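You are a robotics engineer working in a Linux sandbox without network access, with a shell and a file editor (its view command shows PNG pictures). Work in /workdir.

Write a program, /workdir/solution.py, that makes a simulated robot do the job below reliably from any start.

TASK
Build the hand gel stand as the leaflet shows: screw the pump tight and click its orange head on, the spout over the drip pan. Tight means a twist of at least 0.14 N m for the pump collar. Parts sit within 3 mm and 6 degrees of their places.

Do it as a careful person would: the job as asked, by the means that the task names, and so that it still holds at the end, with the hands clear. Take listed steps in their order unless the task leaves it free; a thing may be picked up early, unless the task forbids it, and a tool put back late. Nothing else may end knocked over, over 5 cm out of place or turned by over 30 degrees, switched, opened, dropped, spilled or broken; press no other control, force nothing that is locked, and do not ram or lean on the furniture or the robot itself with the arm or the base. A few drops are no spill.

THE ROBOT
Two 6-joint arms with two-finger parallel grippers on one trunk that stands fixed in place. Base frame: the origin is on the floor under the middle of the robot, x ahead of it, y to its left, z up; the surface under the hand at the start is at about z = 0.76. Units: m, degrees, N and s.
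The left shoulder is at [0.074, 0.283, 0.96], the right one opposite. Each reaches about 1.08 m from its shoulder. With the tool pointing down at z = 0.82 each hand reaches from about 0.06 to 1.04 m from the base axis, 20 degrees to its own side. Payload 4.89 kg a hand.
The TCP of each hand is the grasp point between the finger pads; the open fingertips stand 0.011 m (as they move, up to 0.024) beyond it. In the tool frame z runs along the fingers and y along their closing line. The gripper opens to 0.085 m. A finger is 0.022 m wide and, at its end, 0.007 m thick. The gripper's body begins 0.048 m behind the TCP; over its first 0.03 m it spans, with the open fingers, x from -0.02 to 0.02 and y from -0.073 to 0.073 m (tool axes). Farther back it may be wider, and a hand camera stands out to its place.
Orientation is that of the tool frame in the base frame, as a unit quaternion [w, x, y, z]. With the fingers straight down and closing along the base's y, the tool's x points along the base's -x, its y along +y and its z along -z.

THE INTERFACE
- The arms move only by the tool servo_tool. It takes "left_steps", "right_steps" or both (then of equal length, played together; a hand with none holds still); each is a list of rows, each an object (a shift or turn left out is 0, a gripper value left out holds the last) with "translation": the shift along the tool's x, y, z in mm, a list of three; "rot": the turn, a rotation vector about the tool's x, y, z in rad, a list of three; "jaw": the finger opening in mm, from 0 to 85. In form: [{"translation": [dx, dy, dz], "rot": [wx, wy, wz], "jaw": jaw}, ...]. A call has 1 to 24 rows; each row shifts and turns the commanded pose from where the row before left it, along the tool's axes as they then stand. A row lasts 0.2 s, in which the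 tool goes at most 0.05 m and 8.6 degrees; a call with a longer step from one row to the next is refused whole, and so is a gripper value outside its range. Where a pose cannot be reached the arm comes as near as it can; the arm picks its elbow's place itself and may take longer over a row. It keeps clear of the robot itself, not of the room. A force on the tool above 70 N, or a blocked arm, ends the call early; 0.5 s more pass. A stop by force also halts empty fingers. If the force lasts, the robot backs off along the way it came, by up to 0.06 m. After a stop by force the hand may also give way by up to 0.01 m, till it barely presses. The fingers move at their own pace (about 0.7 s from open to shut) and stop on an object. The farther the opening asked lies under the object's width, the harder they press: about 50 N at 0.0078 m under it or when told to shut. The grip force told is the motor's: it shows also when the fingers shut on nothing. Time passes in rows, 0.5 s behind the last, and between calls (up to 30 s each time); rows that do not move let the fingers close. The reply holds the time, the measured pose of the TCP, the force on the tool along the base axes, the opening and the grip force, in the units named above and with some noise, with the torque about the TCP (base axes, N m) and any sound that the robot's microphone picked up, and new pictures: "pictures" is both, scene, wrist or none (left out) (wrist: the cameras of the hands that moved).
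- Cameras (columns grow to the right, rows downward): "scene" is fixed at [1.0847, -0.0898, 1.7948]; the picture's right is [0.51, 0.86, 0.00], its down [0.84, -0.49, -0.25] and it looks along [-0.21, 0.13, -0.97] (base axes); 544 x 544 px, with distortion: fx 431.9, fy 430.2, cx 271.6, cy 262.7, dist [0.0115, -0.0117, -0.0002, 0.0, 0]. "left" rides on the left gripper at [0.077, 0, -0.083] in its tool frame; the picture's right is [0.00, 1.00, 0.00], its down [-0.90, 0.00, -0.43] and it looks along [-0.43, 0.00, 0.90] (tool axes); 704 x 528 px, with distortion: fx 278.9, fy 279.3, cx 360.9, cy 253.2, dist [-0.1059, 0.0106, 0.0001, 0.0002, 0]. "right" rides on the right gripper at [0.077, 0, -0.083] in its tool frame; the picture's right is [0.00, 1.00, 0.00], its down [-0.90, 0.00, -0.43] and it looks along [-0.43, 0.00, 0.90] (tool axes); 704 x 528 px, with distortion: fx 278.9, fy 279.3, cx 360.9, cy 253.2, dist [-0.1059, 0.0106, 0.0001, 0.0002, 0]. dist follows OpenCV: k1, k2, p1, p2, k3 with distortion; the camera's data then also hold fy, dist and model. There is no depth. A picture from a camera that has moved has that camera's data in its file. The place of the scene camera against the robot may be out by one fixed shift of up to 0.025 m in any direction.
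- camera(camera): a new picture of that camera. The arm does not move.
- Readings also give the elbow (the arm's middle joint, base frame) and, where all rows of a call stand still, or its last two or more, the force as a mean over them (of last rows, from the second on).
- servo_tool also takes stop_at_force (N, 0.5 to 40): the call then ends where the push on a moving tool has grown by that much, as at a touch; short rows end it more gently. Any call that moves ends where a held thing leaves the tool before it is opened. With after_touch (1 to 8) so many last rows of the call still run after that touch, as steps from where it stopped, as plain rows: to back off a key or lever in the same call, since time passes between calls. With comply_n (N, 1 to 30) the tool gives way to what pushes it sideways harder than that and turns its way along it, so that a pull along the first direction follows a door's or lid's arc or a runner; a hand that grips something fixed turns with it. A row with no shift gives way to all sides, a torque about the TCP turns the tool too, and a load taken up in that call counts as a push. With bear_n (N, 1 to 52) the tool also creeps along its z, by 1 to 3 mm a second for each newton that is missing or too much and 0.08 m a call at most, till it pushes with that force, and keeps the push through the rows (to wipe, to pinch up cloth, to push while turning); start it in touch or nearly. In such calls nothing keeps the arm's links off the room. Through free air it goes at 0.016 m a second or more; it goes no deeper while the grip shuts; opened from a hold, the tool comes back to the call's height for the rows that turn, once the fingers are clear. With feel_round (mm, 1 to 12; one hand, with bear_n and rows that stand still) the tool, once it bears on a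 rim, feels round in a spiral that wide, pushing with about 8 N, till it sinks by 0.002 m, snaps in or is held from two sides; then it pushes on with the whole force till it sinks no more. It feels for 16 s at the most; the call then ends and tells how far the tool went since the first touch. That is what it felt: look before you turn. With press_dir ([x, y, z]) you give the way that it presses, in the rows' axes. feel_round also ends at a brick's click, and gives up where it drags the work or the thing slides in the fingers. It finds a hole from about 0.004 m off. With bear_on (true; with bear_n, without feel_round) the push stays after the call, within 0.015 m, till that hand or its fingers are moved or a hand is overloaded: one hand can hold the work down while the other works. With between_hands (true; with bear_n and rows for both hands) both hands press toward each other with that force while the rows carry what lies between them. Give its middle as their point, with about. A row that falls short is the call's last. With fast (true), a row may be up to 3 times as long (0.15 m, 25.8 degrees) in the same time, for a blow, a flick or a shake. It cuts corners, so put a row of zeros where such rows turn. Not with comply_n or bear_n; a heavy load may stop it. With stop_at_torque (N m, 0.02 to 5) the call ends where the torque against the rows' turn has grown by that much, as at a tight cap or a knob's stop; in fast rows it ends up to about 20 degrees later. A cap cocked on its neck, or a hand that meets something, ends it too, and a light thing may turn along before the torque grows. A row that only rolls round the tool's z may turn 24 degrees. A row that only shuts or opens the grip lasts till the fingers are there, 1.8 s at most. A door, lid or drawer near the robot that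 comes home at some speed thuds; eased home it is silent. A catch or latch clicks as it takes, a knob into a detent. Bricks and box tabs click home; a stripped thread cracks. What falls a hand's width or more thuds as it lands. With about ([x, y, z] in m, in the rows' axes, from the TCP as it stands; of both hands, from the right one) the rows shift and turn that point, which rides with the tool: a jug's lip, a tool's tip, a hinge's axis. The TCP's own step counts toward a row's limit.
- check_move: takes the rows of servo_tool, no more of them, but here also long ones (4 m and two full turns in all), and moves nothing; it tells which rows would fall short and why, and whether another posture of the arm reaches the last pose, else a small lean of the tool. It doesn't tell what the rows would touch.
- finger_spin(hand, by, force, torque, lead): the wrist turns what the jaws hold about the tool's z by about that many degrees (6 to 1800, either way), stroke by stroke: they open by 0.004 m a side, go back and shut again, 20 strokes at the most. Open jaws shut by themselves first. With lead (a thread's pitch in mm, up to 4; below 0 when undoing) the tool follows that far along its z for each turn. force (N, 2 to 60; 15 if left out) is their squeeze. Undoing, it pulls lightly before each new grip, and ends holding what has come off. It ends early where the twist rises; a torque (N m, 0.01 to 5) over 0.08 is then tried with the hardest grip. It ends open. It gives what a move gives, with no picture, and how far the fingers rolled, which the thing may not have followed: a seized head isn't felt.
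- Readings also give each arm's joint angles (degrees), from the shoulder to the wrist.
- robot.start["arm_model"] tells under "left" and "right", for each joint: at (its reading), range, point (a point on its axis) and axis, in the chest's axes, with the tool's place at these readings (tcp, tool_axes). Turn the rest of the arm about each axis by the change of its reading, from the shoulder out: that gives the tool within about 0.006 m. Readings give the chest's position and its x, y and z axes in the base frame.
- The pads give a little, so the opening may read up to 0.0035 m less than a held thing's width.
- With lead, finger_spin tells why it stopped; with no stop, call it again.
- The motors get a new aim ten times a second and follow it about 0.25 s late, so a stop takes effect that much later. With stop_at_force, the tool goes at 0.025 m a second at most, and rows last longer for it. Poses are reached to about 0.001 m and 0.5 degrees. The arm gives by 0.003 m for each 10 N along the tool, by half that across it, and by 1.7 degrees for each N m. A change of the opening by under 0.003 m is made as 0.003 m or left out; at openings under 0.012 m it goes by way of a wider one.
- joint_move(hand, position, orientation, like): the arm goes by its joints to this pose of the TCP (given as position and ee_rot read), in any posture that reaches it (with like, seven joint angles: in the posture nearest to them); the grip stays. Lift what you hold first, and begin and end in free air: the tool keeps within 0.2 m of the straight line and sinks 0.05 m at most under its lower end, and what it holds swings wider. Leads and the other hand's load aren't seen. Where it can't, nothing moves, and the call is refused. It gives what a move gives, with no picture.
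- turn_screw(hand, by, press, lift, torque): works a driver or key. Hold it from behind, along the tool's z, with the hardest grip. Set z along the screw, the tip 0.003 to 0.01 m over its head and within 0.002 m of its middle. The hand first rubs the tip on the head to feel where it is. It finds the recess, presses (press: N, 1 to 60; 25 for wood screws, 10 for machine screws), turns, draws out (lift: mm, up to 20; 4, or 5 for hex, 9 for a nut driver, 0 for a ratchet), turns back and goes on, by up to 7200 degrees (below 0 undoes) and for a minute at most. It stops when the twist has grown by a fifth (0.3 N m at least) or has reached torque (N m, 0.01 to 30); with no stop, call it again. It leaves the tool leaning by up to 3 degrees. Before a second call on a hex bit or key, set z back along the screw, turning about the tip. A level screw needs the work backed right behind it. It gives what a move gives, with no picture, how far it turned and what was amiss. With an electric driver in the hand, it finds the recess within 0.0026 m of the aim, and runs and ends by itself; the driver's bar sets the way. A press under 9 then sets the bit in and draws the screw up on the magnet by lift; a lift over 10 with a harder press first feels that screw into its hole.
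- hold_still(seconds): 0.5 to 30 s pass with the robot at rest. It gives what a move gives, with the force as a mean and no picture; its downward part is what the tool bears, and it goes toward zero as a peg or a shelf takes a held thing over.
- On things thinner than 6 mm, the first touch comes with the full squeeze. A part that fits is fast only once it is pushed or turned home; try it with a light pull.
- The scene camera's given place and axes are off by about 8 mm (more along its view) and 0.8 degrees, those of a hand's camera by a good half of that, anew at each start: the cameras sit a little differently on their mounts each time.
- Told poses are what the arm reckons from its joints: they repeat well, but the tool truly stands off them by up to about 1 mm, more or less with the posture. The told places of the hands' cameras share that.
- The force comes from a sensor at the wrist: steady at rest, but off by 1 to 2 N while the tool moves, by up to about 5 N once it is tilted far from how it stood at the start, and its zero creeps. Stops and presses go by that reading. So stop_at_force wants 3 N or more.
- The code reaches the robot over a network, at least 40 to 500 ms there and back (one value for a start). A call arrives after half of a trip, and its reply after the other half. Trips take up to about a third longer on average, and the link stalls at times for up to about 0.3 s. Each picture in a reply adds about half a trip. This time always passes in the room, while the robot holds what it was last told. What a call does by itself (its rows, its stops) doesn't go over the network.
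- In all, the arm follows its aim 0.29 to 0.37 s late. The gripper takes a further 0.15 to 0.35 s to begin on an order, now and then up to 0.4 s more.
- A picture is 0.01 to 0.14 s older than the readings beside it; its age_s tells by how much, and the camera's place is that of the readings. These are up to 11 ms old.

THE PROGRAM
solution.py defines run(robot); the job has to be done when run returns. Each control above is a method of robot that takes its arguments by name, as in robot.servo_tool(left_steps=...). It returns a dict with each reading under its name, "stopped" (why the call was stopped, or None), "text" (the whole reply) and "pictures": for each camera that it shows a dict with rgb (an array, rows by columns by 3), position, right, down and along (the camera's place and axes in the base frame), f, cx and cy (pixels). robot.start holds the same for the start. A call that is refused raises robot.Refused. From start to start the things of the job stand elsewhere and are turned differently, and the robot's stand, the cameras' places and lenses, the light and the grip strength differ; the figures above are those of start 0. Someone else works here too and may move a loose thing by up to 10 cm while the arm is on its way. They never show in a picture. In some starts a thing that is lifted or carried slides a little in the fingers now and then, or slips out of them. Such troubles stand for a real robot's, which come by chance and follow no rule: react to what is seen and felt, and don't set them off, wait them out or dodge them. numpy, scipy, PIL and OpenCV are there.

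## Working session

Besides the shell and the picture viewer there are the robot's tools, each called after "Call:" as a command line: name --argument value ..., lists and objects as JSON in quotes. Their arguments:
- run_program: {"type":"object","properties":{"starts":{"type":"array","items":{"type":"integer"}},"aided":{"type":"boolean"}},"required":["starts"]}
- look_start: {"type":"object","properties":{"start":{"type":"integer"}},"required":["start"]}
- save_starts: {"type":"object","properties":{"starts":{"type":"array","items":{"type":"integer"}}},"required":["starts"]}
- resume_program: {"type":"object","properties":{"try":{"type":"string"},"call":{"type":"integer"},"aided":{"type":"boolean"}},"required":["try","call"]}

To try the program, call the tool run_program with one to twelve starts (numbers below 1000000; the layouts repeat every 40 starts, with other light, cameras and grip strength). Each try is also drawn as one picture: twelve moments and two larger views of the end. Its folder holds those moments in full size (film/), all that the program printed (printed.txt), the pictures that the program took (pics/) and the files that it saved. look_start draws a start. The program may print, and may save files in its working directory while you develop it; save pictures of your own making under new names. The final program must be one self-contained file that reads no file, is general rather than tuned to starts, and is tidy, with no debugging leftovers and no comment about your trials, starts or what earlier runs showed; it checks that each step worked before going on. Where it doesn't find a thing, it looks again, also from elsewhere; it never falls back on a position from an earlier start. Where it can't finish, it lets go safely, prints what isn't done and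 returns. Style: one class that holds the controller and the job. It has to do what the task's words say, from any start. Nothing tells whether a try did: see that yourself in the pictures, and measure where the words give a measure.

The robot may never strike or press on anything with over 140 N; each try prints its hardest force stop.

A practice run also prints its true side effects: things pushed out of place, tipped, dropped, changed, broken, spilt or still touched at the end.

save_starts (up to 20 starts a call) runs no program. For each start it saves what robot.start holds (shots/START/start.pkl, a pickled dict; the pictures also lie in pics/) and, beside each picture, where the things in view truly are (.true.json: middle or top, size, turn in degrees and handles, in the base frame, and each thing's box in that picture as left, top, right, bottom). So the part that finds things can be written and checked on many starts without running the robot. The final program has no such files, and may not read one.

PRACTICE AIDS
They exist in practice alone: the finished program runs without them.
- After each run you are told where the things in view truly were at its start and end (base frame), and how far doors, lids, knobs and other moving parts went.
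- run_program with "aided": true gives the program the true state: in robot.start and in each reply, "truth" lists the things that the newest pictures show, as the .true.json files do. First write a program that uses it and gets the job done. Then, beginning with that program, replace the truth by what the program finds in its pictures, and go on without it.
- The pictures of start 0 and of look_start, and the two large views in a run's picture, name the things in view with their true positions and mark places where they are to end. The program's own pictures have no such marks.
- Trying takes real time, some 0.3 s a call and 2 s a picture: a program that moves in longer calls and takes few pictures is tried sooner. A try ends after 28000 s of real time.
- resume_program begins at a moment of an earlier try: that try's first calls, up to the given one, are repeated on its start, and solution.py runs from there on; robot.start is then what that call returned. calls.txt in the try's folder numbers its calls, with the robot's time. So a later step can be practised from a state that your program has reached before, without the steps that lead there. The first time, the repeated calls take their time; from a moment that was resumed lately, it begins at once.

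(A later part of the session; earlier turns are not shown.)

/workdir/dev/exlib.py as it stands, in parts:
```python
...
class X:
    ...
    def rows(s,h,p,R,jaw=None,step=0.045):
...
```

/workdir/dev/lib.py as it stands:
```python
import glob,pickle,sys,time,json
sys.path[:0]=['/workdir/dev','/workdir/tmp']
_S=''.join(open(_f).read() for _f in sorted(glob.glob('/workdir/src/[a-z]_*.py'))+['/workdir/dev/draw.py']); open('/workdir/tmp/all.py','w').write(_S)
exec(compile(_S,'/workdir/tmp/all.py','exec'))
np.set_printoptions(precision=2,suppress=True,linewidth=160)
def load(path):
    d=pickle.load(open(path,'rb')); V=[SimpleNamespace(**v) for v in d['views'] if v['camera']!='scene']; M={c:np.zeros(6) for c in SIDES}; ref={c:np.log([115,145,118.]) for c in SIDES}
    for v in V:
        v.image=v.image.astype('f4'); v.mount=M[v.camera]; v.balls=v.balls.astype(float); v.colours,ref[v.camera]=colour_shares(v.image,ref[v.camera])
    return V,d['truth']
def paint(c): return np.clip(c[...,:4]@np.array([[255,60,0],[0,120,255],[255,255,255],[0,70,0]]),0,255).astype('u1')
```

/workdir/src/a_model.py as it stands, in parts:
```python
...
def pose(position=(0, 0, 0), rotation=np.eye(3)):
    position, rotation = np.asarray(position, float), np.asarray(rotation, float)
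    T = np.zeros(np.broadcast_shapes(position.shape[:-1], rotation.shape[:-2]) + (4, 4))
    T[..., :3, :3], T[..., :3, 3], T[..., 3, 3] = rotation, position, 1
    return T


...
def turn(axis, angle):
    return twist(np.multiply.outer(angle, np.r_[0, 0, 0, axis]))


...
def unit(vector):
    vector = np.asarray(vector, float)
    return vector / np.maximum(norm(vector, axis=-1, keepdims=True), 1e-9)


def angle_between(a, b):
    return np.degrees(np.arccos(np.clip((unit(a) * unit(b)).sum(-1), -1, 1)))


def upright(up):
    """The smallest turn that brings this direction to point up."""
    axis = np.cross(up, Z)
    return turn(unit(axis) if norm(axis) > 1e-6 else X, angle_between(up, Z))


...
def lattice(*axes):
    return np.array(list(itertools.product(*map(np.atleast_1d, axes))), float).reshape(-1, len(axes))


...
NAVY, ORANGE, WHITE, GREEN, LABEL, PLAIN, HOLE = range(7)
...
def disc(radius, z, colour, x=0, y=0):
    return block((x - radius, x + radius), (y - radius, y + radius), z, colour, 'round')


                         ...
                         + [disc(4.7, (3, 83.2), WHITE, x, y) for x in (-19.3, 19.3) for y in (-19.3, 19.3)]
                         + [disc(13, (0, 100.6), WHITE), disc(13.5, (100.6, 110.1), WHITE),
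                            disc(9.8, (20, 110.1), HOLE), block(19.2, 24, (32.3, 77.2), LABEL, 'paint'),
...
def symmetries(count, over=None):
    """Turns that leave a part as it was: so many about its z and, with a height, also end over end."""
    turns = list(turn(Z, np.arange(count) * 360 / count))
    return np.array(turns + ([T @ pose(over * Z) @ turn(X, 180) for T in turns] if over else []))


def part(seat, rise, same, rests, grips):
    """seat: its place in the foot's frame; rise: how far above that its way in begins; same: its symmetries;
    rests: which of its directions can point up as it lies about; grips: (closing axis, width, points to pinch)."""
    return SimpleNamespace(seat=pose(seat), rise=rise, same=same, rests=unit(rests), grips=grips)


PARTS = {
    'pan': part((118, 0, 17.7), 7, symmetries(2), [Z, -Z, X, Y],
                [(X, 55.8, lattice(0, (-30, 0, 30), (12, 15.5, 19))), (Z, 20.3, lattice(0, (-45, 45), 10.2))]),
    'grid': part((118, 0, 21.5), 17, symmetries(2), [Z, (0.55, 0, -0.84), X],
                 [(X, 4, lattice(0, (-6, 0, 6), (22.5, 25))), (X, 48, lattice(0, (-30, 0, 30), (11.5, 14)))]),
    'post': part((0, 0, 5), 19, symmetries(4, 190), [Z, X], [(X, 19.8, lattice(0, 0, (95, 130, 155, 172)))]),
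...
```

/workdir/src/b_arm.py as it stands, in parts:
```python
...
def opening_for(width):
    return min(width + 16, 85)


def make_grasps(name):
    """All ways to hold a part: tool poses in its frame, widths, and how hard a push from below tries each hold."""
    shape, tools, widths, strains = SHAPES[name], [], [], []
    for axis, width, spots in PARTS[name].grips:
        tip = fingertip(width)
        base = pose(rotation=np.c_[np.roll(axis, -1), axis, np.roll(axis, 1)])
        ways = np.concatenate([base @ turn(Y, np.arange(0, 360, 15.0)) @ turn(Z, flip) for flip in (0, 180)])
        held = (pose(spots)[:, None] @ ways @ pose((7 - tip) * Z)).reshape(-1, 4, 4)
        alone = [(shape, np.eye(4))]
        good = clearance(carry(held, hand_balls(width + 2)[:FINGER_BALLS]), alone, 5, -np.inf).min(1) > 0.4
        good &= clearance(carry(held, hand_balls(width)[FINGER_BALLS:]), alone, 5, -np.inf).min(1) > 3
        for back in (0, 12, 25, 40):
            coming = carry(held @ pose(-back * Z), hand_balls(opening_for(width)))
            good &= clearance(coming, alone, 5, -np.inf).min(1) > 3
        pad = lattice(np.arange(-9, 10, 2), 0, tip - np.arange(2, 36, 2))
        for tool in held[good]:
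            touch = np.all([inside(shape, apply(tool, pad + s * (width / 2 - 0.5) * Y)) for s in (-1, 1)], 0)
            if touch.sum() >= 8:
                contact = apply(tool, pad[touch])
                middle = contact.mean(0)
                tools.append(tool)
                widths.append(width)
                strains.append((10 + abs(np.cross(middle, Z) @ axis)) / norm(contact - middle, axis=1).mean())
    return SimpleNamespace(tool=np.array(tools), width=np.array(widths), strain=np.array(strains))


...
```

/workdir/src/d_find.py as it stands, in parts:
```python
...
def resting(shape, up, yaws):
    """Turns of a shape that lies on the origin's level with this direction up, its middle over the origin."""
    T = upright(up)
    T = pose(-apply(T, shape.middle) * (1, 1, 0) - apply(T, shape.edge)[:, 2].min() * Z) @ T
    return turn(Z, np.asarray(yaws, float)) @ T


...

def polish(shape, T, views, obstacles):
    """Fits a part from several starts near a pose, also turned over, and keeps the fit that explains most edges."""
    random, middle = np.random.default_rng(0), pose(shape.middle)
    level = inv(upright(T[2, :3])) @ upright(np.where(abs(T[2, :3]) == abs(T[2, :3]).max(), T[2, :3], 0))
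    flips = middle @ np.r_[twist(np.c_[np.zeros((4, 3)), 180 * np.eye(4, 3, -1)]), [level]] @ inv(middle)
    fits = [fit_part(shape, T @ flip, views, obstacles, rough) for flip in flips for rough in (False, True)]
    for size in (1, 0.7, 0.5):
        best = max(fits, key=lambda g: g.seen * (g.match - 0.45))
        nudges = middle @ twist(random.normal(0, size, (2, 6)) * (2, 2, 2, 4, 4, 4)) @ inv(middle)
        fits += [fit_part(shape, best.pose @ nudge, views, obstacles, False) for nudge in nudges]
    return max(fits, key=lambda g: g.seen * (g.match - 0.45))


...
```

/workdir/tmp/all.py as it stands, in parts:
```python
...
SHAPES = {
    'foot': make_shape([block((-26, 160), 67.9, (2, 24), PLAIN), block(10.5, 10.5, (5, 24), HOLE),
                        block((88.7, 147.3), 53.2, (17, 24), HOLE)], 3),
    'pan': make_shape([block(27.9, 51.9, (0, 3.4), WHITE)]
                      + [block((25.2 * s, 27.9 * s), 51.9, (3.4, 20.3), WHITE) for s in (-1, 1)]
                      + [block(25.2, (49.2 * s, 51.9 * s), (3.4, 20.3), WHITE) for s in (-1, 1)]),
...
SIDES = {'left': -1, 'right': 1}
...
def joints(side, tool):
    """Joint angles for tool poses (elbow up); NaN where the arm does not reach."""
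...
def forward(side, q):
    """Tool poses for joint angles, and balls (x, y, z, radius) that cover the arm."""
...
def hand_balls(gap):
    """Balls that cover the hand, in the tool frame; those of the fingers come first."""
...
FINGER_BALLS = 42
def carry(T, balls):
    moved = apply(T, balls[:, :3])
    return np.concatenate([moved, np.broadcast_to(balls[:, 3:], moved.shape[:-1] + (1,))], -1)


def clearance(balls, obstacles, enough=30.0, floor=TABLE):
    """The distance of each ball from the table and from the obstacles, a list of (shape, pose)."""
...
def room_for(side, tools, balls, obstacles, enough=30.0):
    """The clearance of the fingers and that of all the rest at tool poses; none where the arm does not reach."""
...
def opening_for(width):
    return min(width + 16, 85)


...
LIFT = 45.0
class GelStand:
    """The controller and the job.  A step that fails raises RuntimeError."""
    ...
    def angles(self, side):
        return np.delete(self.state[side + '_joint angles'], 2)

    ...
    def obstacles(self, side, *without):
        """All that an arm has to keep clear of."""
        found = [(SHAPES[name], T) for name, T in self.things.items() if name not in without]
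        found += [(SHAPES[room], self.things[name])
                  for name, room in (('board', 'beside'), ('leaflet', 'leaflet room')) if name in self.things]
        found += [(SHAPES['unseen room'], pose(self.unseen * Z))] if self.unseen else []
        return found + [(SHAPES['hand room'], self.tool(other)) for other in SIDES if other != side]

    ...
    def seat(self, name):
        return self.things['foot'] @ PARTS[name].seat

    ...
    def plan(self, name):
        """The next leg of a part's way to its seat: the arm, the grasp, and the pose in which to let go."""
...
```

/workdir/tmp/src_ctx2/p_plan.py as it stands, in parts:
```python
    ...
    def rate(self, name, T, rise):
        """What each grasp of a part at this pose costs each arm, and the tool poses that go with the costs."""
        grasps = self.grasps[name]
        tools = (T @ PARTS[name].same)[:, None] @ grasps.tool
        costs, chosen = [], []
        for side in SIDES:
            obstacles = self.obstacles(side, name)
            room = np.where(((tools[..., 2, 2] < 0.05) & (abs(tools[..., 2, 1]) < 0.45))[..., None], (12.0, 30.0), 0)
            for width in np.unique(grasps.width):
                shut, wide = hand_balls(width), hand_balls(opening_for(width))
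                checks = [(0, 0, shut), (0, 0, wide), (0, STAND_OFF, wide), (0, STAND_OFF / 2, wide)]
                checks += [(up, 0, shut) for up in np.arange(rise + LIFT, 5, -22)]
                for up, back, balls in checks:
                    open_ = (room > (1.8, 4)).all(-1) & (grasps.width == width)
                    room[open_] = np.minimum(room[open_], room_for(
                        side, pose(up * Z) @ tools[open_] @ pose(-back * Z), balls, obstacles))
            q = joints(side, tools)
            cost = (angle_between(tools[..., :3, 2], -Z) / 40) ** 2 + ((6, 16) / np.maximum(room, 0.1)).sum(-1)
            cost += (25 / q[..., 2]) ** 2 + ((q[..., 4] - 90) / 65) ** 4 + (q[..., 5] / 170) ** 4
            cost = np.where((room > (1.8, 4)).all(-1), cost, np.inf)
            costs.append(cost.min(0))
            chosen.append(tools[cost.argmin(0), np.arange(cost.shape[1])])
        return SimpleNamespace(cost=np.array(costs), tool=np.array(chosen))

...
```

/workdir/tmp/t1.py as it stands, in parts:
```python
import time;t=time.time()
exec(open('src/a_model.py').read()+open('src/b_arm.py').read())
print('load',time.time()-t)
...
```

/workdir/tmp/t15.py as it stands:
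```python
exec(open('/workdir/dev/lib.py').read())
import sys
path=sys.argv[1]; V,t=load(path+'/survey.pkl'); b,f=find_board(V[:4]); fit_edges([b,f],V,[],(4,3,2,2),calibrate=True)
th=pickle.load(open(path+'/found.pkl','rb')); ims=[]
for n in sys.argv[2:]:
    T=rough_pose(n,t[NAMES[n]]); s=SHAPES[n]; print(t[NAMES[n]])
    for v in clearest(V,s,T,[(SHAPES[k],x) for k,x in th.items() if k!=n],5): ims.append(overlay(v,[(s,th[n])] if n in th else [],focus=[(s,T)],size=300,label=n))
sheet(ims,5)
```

```bash
cd /workdir; python - <<'E'
s=open('src/a_model.py').read()
s=s.replace('''def upright(up):
    """The smallest turn that brings this direction to point up."""
    axis = np.cross(up, Z)
    return turn(unit(axis) if norm(axis) > 1e-6 else X, angle_between(up, Z))
''','''def align(way, goal):
    """The smallest turn that brings one direction onto another."""
    axis = np.cross(way, goal)
    return turn(unit(axis) if norm(axis) > 1e-6 else X, angle_between(way, goal))
''')
open('src/a_model.py','w').write(s)
s=open('src/d_find.py').read()
s=s.replace("    level = inv(upright(T[2, :3])) @ upright(np.where(abs(T[2, :3]) == abs(T[2, :3]).max(), T[2, :3], 0))\n","    level = align(np.where(abs(T[2, :3]) == abs(T[2, :3]).max(), T[2, :3], 0), T[2, :3])\n").replace("upright(up)","align(up, Z)")
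open('src/d_find.py','w').write(s)
s=open('src/p_plan.py').read().replace("upright(up)","align(up, Z)"); open('src/p_plan.py','w').write(s)
E
export OMP_NUM_THREADS=1 OPENBLAS_NUM_THREADS=1
(OUT=tmp/m1.png python tmp/t14.py runs/030_start{11,2} > tmp/o1.txt 2>&1 &  OUT=tmp/m2.png python tmp/t14.py runs/029_start{9,8} > tmp/o2.txt 2>&1; wait); cat tmp/o1.txt tmp/o2.txt
```

```text
11 26s post0.80 cr0.78 si0.82 bo0.76 gr0.78 ri0.83 pa0.73 pu0.81 sl0.89 he0.72
2 26s post0.80 cr0.87 si0.81 bo0.84 gr0.81 ri0.88 pa0.80 pu0.82 sl0.87 he0.75
9 29s post0.79 cr0.83 si0.84 bo0.66 gr0.82 ri0.86 pa0.88[!2mm t179/0] pu0.87 sl0.88 he0.81
8 26s post0.80 cr0.89 si0.79 bo0.86 gr0.80 ri0.85 pa0.76 pu0.78 sl0.81 he0.79
```

```bash
cd /workdir; python tmp/t15.py runs/029_start9 pan bottle
```

```text
{'name': 'drip pan', 'centre': [0.524, 0.296, 0.77], 'size': [0.104, 0.056, 0.021], 'yaw': 89.0, 'tilt': 0, 'foot_top_z': [0.76, 0.781]}
{'name': 'empty refill bottle', 'centre': [0.828, -0.435, 0.802], 'size': [0.048, 0.048, 0.111], 'yaw': 24.0, 'tilt': 90, 'foot_top_z': [0.778, 0.826]}
```

View /workdir/tmp/m.png

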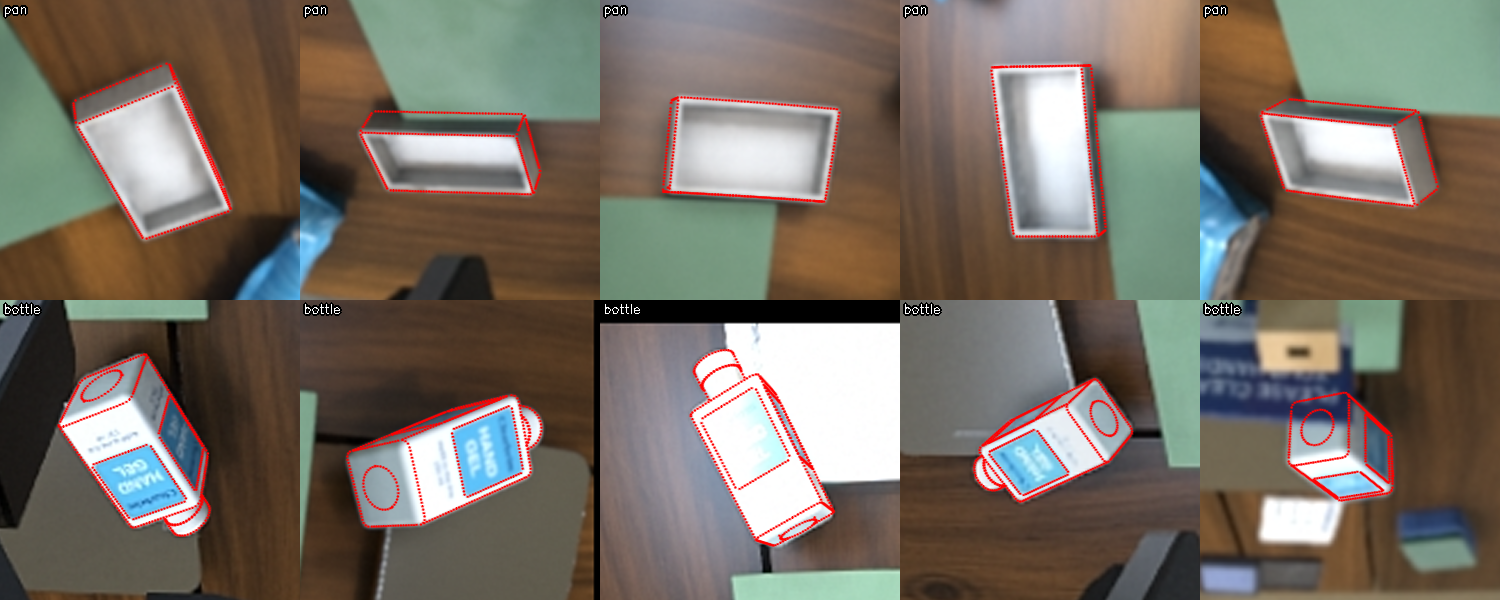

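```bash
cd /workdir; python - <<'E'
s=open('src/d_find.py').read()
s=s.replace("key=lambda g: g.seen * (g.match - 0.45))","key=evidence)")
s=s.replace('''def polish(''','''def evidence(found):
    """How much edge a fit explains beyond chance.  Undersides are plain and fit easily, so they count less."""
    return found.seen * (found.match - 0.45) * (0.5 if found.pose[2, 2] < -0.5 else 1)


def polish(''')
open('src/d_find.py','w').write(s)
s=open('src/a_model.py').read().replace("disc(13, (0, 100.6), WHITE)","disc(13, (3, 100.6), WHITE)"); open('src/a_model.py','w').write(s)
E
export OMP_NUM_THREADS=1 OPENBLAS_NUM_THREADS=1; python tmp/t14.py runs/029_start9
cat > tmp/t3.py <<'E'
exec(open('/workdir/dev/lib.py').read())
import sys
class R: pass
r=R(); r.start=pickle.load(open('shots/0/start.pkl','rb'))
J=GelStand(r); J.unseen=None
def setup(path):
    J.things=pickle.load(open(path+'/found.pkl','rb')); J.state=dict(r.start)
    for side,s in SIDES.items():
        J.state[side+'_position']=[.4,-.56*s,1.2]
if __name__=='__main__':
  for path in sys.argv[1:]:
    setup(path); line=path.split('start')[1]+':'; t0=time.time()
    for name in PARTS:
        line+=' '+name[:2]
        try:
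            for k in range(4):
                leg=J.plan(name); J.things[name]=leg.goal
                line+='%s%s%d'%('>' if k else '',leg.side[0].upper(),leg.cost)
                if leg.final: break
        except RuntimeError as e: line+='FAIL'
        J.things[name]=J.seat(name)
    print(line,'%.0fs'%(time.time()-t0),flush=True)
E
(python tmp/t3.py runs/028_start26 runs/029_* runs/030_start{1,2,4,5} > tmp/o1.txt 2>&1 &  python tmp/t3.py runs/030_start{6,7,10,11,12,13,14,15} > tmp/o2.txt 2>&1; wait); cat tmp/o1.txt tmp/o2.txt
```

```text
9 34s post0.79 cr0.83 si0.84 bo0.71 gr0.82 ri0.86 pa0.63 pu0.87 sl0.88 he0.81
26: paR56>R46>L32>L18 grFAIL poL9 crFAIL slR15 boL11 riL15 puR27>L16 heL13 siFAIL 12s
0: paFAIL grR33>L24>L10 poL9 crFAIL slR15 boL11 riL16 puL25>L15 heFAIL siL9 9s
3: paL10 grL10 poL10 crL17 slL15 boR10 riR15 puFAIL heL12 siR11 4s
8: paR11 grR10 poR9 crFAIL slR16 boL11 riR30>R15 puL16 heR12 siFAIL 6s
9: paL18 grL10 poL9 crL17 slL15 boR17 riR15 puFAIL heL12 siR9 5s
1: paFAIL grFAIL poR9 crFAIL slR15 boL13 riFAIL puFAIL heFAIL siL10 8s
2: paFAIL grR10 poR9 crFAIL slR15 boL11 riL15 puR25>R15 heFAIL siL9 8s
4: paL10 grL14 poL9 crL17 slR15 boR10 riR15 puFAIL heL12 siR9 5s
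5: paL10 grL10 poL9 crL17 slL15 boR10 riR15 puR17 heR14 siR9 2s
6: paR10 grL10 poR10 crR18 slL15 boR10 riL15 puR20 heR12 siR9 3s
7: paL10 grL10 poL10 crL18 slL15 boR10 riL15 puL15 heL12 siR11 2s
10: paR10 grR10 poR9 crFAIL slR15 boL11 riFAIL puL19 heL12 siL9 4s
11: paR18 grR10 poR9 crFAIL slR15 boL11 riL17 puR25>R15 heFAIL siL9 5s
12: paR18 grR21>L12 poL9 crFAIL slR15 boL11 riL26>L15 puL24>L15 heFAIL siL9 8s
13: paL10 grL10 poL9 crL17 slL15 boR10 riR15 puL15 heL12 siR9 2s
14: paR20 grR10 poR9 crFAIL slR16 boR11 riL15 puR17 heFAIL siFAIL 4s
15: paL10 grL10 poL9 crL17 slR15 boR10 riR15 puR20 heFAIL siR10 3s
```

```bash
cd /workdir; cat > tmp/t17.py <<'E'
exec(open('/workdir/tmp/t3.py').read().split("if __name__")[0])
path,name=sys.argv[1:3]; setup(path)
for n in PARTS:
    if n==name: break
    J.things[n]=J.seat(n)
G=J.grasps[name]; print(len(G.tool),'grasps')
for tag,T,rise in (('start',J.things[name],0),('seat',J.seat(name),PARTS[name].rise)):
    tools=((T@PARTS[name].same)[:,None]@G.tool).reshape(-1,4,4); W=np.tile(G.width,len(PARTS[name].same))
    ok=(tools[:,2,2]<0.05)&(abs(tools[:,2,1])<.45)
    print(tag,T[:3,3],'oriented',ok.sum())
    for side in SIDES:
        o=ok.copy(); ob=J.obstacles(side,name); msg=''
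        for up,back,wide in [(0,0,0),(0,0,1),(0,50,1)]+[(u,0,0) for u in np.arange(rise+LIFT,5,-22)]:
            P=pose(up*Z)@tools@pose(-back*Z); reach=~np.isnan(joints(side,P)[:,0]); n1=(o&reach).sum()
            for w in np.unique(W):
                m=o&(W==w); o[m]=(room_for(side,P[m],hand_balls(opening_for(w) if wide else w),ob)>(1.8,4)).all(1)
            msg+=f' {up:.0f},{back},{wide}:{n1}/{o.sum()}'
        print(' ',side,msg)
        if o.any(): print('    tilts',np.unique(angle_between(tools[o,:3,2],-Z).round()))
E
python tmp/t17.py runs/029_start0 cradle;python tmp/t17.py runs/029_start0 pan; python tmp/t17.py runs/029_start0 head;  python tmp/t17.py runs/029_start3 pump
```

```text
350 grasps
start [ 881.02 -107.03  770.33] oriented 370
  left  0,0,0:49/4 0,0,1:4/4 0,50,1:4/4 45,0,0:4/4 23,0,0:4/4
    tilts [30.]
  right  0,0,0:188/114 0,0,1:114/114 0,50,1:114/114 45,0,0:114/114 23,0,0:114/114
    tilts [ 0. 15. 30. 45.]
seat [740.17  70.23 794.79] oriented 370
  left  0,0,0:214/6 0,0,1:6/6 0,50,1:4/3 216,0,0:0/0 194,0,0:0/0 172,0,0:0/0 150,0,0:0/0 128,0,0:0/0 106,0,0:0/0 84,0,0:0/0 62,0,0:0/0 40,0,0:0/0 18,0,0:0/0
  right  0,0,0:206/0 0,0,1:0/0 0,50,1:0/0 216,0,0:0/0 194,0,0:0/0 172,0,0:0/0 150,0,0:0/0 128,0,0:0/0 106,0,0:0/0 84,0,0:0/0 62,0,0:0/0 40,0,0:0/0 18,0,0:0/0
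348 grasps
start [ 965.87 -138.95  766.27] oriented 340
  left  0,0,0:0/0 0,0,1:0/0 0,50,1:0/0 45,0,0:0/0 23,0,0:0/0
  right  0,0,0:16/0 0,0,1:0/0 0,50,1:0/0 45,0,0:0/0 23,0,0:0/0
seat [858.16  70.23 787.93] oriented 340
  left  0,0,0:192/40 0,0,1:40/40 0,50,1:40/40 52,0,0:40/40 30,0,0:40/40 8,0,0:40/40
    tilts [ 0. 15.]
  right  0,0,0:116/8 0,0,1:8/8 0,50,1:8/8 52,0,0:8/8 30,0,0:8/8 8,0,0:8/8
    tilts [15.]
268 grasps
start [1005.02  143.59  758.96] oriented 156
  left  0,0,0:40/0 0,0,1:0/0 0,50,1:0/0 45,0,0:0/0 23,0,0:0/0
  right  0,0,0:0/0 0,0,1:0/0 0,50,1:0/0 45,0,0:0/0 23,0,0:0/0
seat [796.34  70.3  920.31] oriented 156
  left  0,0,0:72/48 0,0,1:48/48 0,50,1:36/36 55,0,0:36/36 33,0,0:36/36 11,0,0:36/36
    tilts [ 0. 15. 30.]
  right  0,0,0:58/34 0,0,1:34/34 0,50,1:24/24 55,0,0:24/24 33,0,0:24/24 11,0,0:24/24
    tilts [15. 30.]
386 grasps
start [846.34 -80.04 787.54] oriented 1616
  left  0,0,0:284/0 0,0,1:0/0 0,50,1:0/0 45,0,0:0/0 23,0,0:0/0
  right  0,0,0:756/0 0,0,1:0/0 0,50,1:0/0 45,0,0:0/0 23,0,0:0/0
seat [754.29  30.15 895.15] oriented 5616
  left  0,0,0:2890/1744 0,0,1:1744/1706 0,50,1:1654/1618 135,0,0:1542/1542 113,0,0:1542/1542 91,0,0:1542/1542 69,0,0:1542/1542 47,0,0:1542/1542 25,0,0:1542/1542
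    tilts [ 0. 15. 30. 45. 60. 75.]
  right  0,0,0:2634/1650 0,0,1:1650/1622 0,50,1:1496/1496 135,0,0:1488/1488 113,0,0:1488/1488 91,0,0:1488/1488 69,0,0:1488/1488 47,0,0:1488/1488 25,0,0:1488/1488
    tilts [ 0. 15. 30. 45. 60. 75.]
```

```bash
cd /workdir; python - <<'E'
s=open('src/a_model.py').read()
a=s.index('PARTS = {')
s=s[:a]+'''def radial(width, spots, angles):
    """Grips on something round and upright, with the closing axis turned from y by each of the angles."""
    return [(turn(Z, angle)[:3, 1], width, spots) for angle in angles]


PARTS = {
    'pan': part((118, 0, 17.7), 7, symmetries(2), [Z, -Z, X, Y],
                [(X, 55.8, lattice(0, (-30, 0, 30), (12, 15.5, 19))), (Z, 20.3, lattice(0, (-45, 45), 10.2)),
                 (X, 2.7, lattice(26.5, (-24, 0, 24), (14, 17))), (Y, 2.7, lattice((-6, 0, 6), 50.5, (14, 17)))]),
    'grid': part((118, 0, 21.5), 17, symmetries(2), [Z, (0.55, 0, -0.84), X],
                 [(X, 4, lattice(0, (-6, 0, 6), (22.5, 25))), (Y, 31, lattice(0, 0, (23, 26))),
                  (X, 48, lattice(0, (-30, 0, 30), (11.5, 14)))]),
    'post': part((0, 0, 5), 19, symmetries(4, 190), [Z, X], [(X, 19.8, lattice(0, 0, (95, 130, 155, 172)))]),
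    'cradle': part((0, 0, 24.4), 171, symmetries(1, 29.5), [Z, Y],
                   [(Y, 29.6, lattice((-6, 4, 14), 0, (15, 22))), (Y, 55.8, lattice((42, 56, 70), 0, (13, 20))),
                    (X, 2.8, lattice(82.4, (-8, 0, 8), (15, 20)))]),
    'sleeve': part((0, 0, 54.2), 141, symmetries(4, 55.9), [Z, X],
                   [(X, 27.4, lattice(0, (-8, 0, 8), (20, 32, 44))), (Z, 55.9, lattice(0, 0, 28))]),
    'bottle': part((56, 0, 24), 30, symmetries(4), [Z, X],
                   [(X, 48, lattice(0, (-10, 0, 10), (45, 58, 72)))] + radial(27, lattice(0, 0, (97, 102)), (0, 30, 60))),
    'ring': part((0, 0, 110.8), 85, symmetries(1), [Z, (0.21, 0, -0.98), (-0.13, 0.99, 0)],
                 [(Y, 29.6, lattice((-7, 0, 7), 0, (11, 14, 17))), (X, 29.6, lattice(0, (-5, 0, 5), (15, 18)))]
                 + radial(48, lattice(56, 0, (7, 10)), (-30, 0, 30))),
    'pump': part((56, 0, 125), 90, symmetries(24), [X],
                 [(X, 33.8, lattice(0, (-4, 0, 4), (7, 10.5, 14))), (X, 10, lattice(0, 0, 37)),
                  (X, 5, lattice(0, 0, (-20, -40)))]),
    'head': part((56, 0, 150), 10, symmetries(1), [Z, -Z, (0.2, 0.97, 0.1)],
                 radial(28.4, lattice(0, 0, (10, 13, 16)), range(-60, 61, 20)) + [(Y, 9.2, lattice(32, 0, 15))]),
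    'sign': part((0, 0, 173.6), 22, symmetries(2), [Z, (0.98, 0, 0.19), (0, 0.84, 0.54)],
                 [(X, 5, lattice(0, (-40, 0, 40), (60, 78))), (Y, 29.6, lattice((-8, 0, 8), 0, (6, 12, 18))),
                  (X, 29.6, lattice(0, (-6, 0, 6), (12, 18)))]),
}
'''
open('src/a_model.py','w').write(s)
s=open('src/b_arm.py').read()
s=s.replace("base = pose(rotation=np.c_[np.roll(axis, -1), axis, np.roll(axis, 1)])","base = align(Y, axis)").replace("return min(width + 16, 85)","return max(width + 12, 17)")
open('src/b_arm.py','w').write(s)
s=open('src/p_plan.py').read()
s=s.replace("np.arange(rise + LIFT, 5, -22)","np.arange(max(rise + 20, LIFT), 5, -22)")
open('src/p_plan.py','w').write(s)
E
export OMP_NUM_THREADS=1 OPENBLAS_NUM_THREADS=1
cat > tmp/plan_all.sh <<'E'
export OMP_NUM_THREADS=1 OPENBLAS_NUM_THREADS=1
(python tmp/t3.py runs/028_start26 runs/029_* runs/030_start{1,2,4,5} > tmp/o1.txt 2>&1 &  python tmp/t3.py runs/030_start{6,7,10,11,12,13,14,15} > tmp/o2.txt 2>&1; wait); cat tmp/o1.txt tmp/o2.txt
E
bash tmp/plan_all.sh
```

```text
26: paR33>L23>L12 grR22>L13 poL9 crFAIL slR15 boL11 riL15 puR25>R15 heL13 siL24>L14 17s
0: paFAIL grR13 poL9 crFAIL slR15 boL11 riL16 puR25>R14 heL27>L12 siL9 12s
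3: paL10 grL10 poL10 crL17 slL15 boR10 riR15 puR17 heL12 siR11 3s
8: paR11 grR10 poR9 crR29>L20 slR16 boL11 riR30>R15 puL16 heR12 siR23>R13 8s
9: paL11 grL10 poL9 crL17 slL15 boR16 riR15 puR24>R13 heL12 siR9 10s
1: paFAIL grR13 poR9 crFAIL slR15 boL12 riL25>L15 puR17 heL24>L13 siL10 8s
2: paR11 grR10 poR9 crFAIL slR15 boL11 riL15 puR24>R15 heFAIL siL9 9s
4: paL10 grL12 poL9 crL17 slR15 boR10 riR15 puL17 heL12 siR9 3s
5: paL10 grL10 poL9 crL17 slL15 boR10 riR15 puR17 heR12 siR9 3s
6: paR10 grL10 poR10 crR18 slL15 boR10 riL15 puR20 heR12 siR9 3s
7: paL10 grL10 poL10 crL18 slL15 boR10 riL15 puL14 heL12 siR10 3s
10: paR10 grR10 poR9 crFAIL slR15 boL11 riFAIL puL18 heL12 siL9 6s
11: paR18 grR10 poR9 crFAIL slR15 boL11 riL17 puR24>R14 heFAIL siL9 8s
12: paL12 grR13 poL9 crFAIL slR15 boL11 riL24>L15 puL24>R14 heFAIL siL9 12s
13: paL10 grL10 poL9 crL17 slL15 boR10 riR15 puL15 heL12 siR9 3s
14: paR20>R10 grR10 poR9 crR29>R20 slR16 boR11 riL15 puR17 heFAIL siR24>R13 10s
15: paL10 grL10 poL9 crL17 slR15 boR10 riR15 puR20 heL13 siR10 3s
```

```bash
cd /workdir; cat > tmp/t17.py <<'E'
exec(open('/workdir/tmp/t3.py').read().split("if __name__")[0])
path,name,tag=sys.argv[1:4]; setup(path)
for n in PARTS:
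    if n==name: break
    J.things[n]=J.seat(n)
G=J.grasps[name]; T,rise=(J.things[name],0) if tag=='start' else (J.seat(name),PARTS[name].rise)
tools=((T@PARTS[name].same)[:,None]@G.tool).reshape(-1,4,4); W=np.tile(G.width,len(PARTS[name].same))
ok=(tools[:,2,2]<0.05)&(abs(tools[:,2,1])<.45); print(path[-8:],name,tag,T[:3,3],'axisY',T[:3,1],len(G.tool),ok.sum())
who={id(s):n for n,s in SHAPES.items()}; rows=[]
for side in SIDES:
    ob=J.obstacles(side,name); checks=[(0,0,0),(0,0,1),(0,50,1)]+[(u,0,0) for u in np.arange(max(rise+20,LIFT),5,-22)]
    reach=np.array([~np.isnan(joints(side,pose(u*Z)@tools@pose(-b*Z))[:,0]) for u,b,w in checks])&ok
    print(' ',side,'reach',reach.sum(1),reach.all(0).sum())
    for k in np.flatnonzero(reach.all(0)):
        worst=(99,)
        for u,b,w in checks:
            P=pose(u*Z)@tools[k]@pose(-b*Z); hb=hand_balls(opening_for(W[k]) if w else W[k]); B=np.r_[carry(P,hb),forward(side,joints(side,P))[1]]; need=np.where(np.arange(len(B))<FINGER_BALLS,1.8,4)
            g=clearance(B,ob)-need
            if g.min()<worst[0]:
                j=g.argmin(); o=[who[id(s)] for s,x in ob if clearance(B[[j]],[(s,x)],floor=0)[0]-need[j]<g.min()+.01]
                worst=(round(g.min(),1),side,W[k],'tilt',angle_between(tools[k,:3,2],-Z).round(),'at',(inv(T)@tools[k])[:3,3].round(),(int(u),b,w),o or 'table',hb[j].round() if j<len(hb) else f'arm{j-len(hb)}')
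        rows.append(worst)
for r_ in sorted(rows,key=lambda r:-r[0])[:int(sys.argv[4]) if len(sys.argv)>4 else 5]: print('   ',*r_)
E
python tmp/t17.py runs/029_start0 cradle seat 8;python tmp/t17.py runs/030_start1 cradle seat 4; python tmp/t17.py runs/029_start0 pan start 3; python tmp/t17.py runs/030_start1 pan start 3; python tmp/t17.py runs/030_start2 head start 3;  python tmp/t17.py runs/030_start11 head start 3;python tmp/t17.py runs/030_start14 head start 3; python tmp/t17.py runs/030_start10 ring start 3
```

```text
9_start0 cradle seat [740.17  70.23 794.79] axisY [-0.  1. -0.] 344 364
  left reach [208 208 196 200 208 208 208 204 208 208 208 208] 176
  right reach [200 200 188 160 166 168 176 176 192 198 200 200] 158
    -6.9 left 55.8 tilt 0.0 at [70. -0. 25.] (37, 0, 0) ['post'] [-47.  -7. -96.  16.]
    -6.9 left 55.8 tilt 0.0 at [70. -0. 32.] (37, 0, 0) ['post'] [-47.   7. -96.  16.]
    -6.9 left 55.8 tilt 0.0 at [70. -0. 29.] (37, 0, 0) ['post'] [-47.   7. -96.  16.]
    -6.9 left 55.8 tilt 0.0 at [70. -0. 22.] (37, 0, 0) ['post'] [ -47.   -7. -108.   16.]
    -8.4 left 29.6 tilt 30.0 at [-14.  -0.  29.] (15, 0, 0) ['post'] [-47.  -7. -96.  16.]
    -8.4 left 29.6 tilt 30.0 at [-14.   0.  36.] (15, 0, 0) ['post'] [-47.  -7. -96.  16.]
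    -8.4 left 29.6 tilt 30.0 at [-14.  -0.  28.] (15, 0, 0) ['post'] [-47.  -7. -96.  16.]
    -8.4 left 29.6 tilt 30.0 at [-14.  -0.  21.] (15, 0, 0) ['post'] [-47.  -7. -96.  16.]
0_start1 cradle seat [790.51  18.78 794.81] axisY [ 0.  1. -0.] 344 364
  left reach [182 182 166 160 168 170 176 180 192 196 186 182] 136
  right reach [184 184 160 156 160 160 164 168 170 176 176 182] 140
    -8.4 left 29.6 tilt 30.0 at [-14.  -0.  29.] (15, 0, 0) ['post'] [-47.   7. -96.  16.]
    -8.4 left 29.6 tilt 30.0 at [-14.  -0.  36.] (15, 0, 0) ['post'] [-47.   7. -96.  16.]
    -8.4 left 29.6 tilt 30.0 at [-14.   0.  28.] (15, 0, 0) ['post'] [-47.   7. -96.  16.]
    -8.4 left 29.6 tilt 30.0 at [-14.   0.  21.] (15, 0, 0) ['post'] [-47.   7. -96.  16.]
9_start0 pan start [ 965.87 -138.95  766.27] axisY [-0.11 -0.99  0.03] 396 436
  left reach [0 0 0 0 0] 0
  right reach [18 18 32 20 20] 16
    -39.4 right 55.8 tilt 59.0 at [ 0. 11. 25.] (0, 0, 0) ['beside'] arm24
    -39.4 right 55.8 tilt 59.0 at [ 0. 11. 25.] (0, 0, 0) ['beside'] arm24
    -39.4 right 55.8 tilt 59.0 at [ 0. 11. 25.] (0, 0, 0) ['beside'] arm24
0_start1 pan start [1003.51   12.66  768.81] axisY [-0.25 -0.97  0.06] 396 424
  left reach [0 0 0 0 0] 0
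  right reach [ 0  0 12  0  0] 0
0_start2 head start [ 963.62 -162.76  759.46] axisY [ 0.99 -0.12 -0.01] 538 284
  left reach [ 0  0 12  0  0] 0
  right reach [62 62 62 56 58] 56
    -4.7 right 9.2 tilt 30.0 at [40.  0. 30.] (0, 0, 1) ['board'] [ -7. -14.  20.   4.]
    -4.7 right 9.2 tilt 30.0 at [40.  0. 30.] (0, 0, 1) ['board'] [ 7. 14. 20.  4.]
    -4.9 right 9.2 tilt 15.0 at [36.  0. 31.] (0, 0, 1) ['board'] [ -7. -14.  20.   4.]
_start11 head start [996.78 -38.23 759.62] axisY [ 0.19 -0.98 -0.  ] 538 284
  left reach [ 7  7 32  9  7] 7
  right reach [37 37 37 36 37] 36
    -7.9 right 9.2 tilt 30.0 at [40.  0. 30.] (0, 50, 1) ['bottle'] [  80.    0. -104.   25.]
    -17.3 right 28.4 tilt 45.0 at [11.  4. 27.] (0, 0, 1) ['leaflet room'] arm8
    -17.3 right 28.4 tilt 45.0 at [11.  4. 27.] (0, 0, 1) ['leaflet room'] arm8
_start14 head start [988.29 -42.52 759.44] axisY [ 0.9  -0.44 -0.04] 538 284
  left reach [0 0 4 0 0] 0
  right reach [44 44 44 38 44] 38
    -21.2 right 28.4 tilt 45.0 at [11. -4. 27.] (0, 0, 0) ['ring'] arm26
    -22.1 right 28.4 tilt 45.0 at [11. -4. 24.] (0, 0, 1) ['ring'] arm26
    -22.3 right 9.2 tilt 45.0 at [44.  0. 27.] (0, 0, 1) ['leaflet room'] arm7
_start10 ring start [939.34  39.6  759.99] axisY [-0.99 -0.14  0.01] 566 312
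  left reach [84 84 84 84 84] 84
  right reach [0 0 2 0 0] 0
    -5.9 left 48.0 tilt 30.0 at [62.  3. 19.] (0, 0, 0) table [-10. -30.  20.   1.]
    -5.9 left 48.0 tilt 30.0 at [62.  3. 19.] (0, 0, 0) table [10. 30. 20.  1.]
    -11.6 left 48.0 tilt 45.0 at [64.  5. 20.] (0, 0, 0) ['sign'] arm27
```

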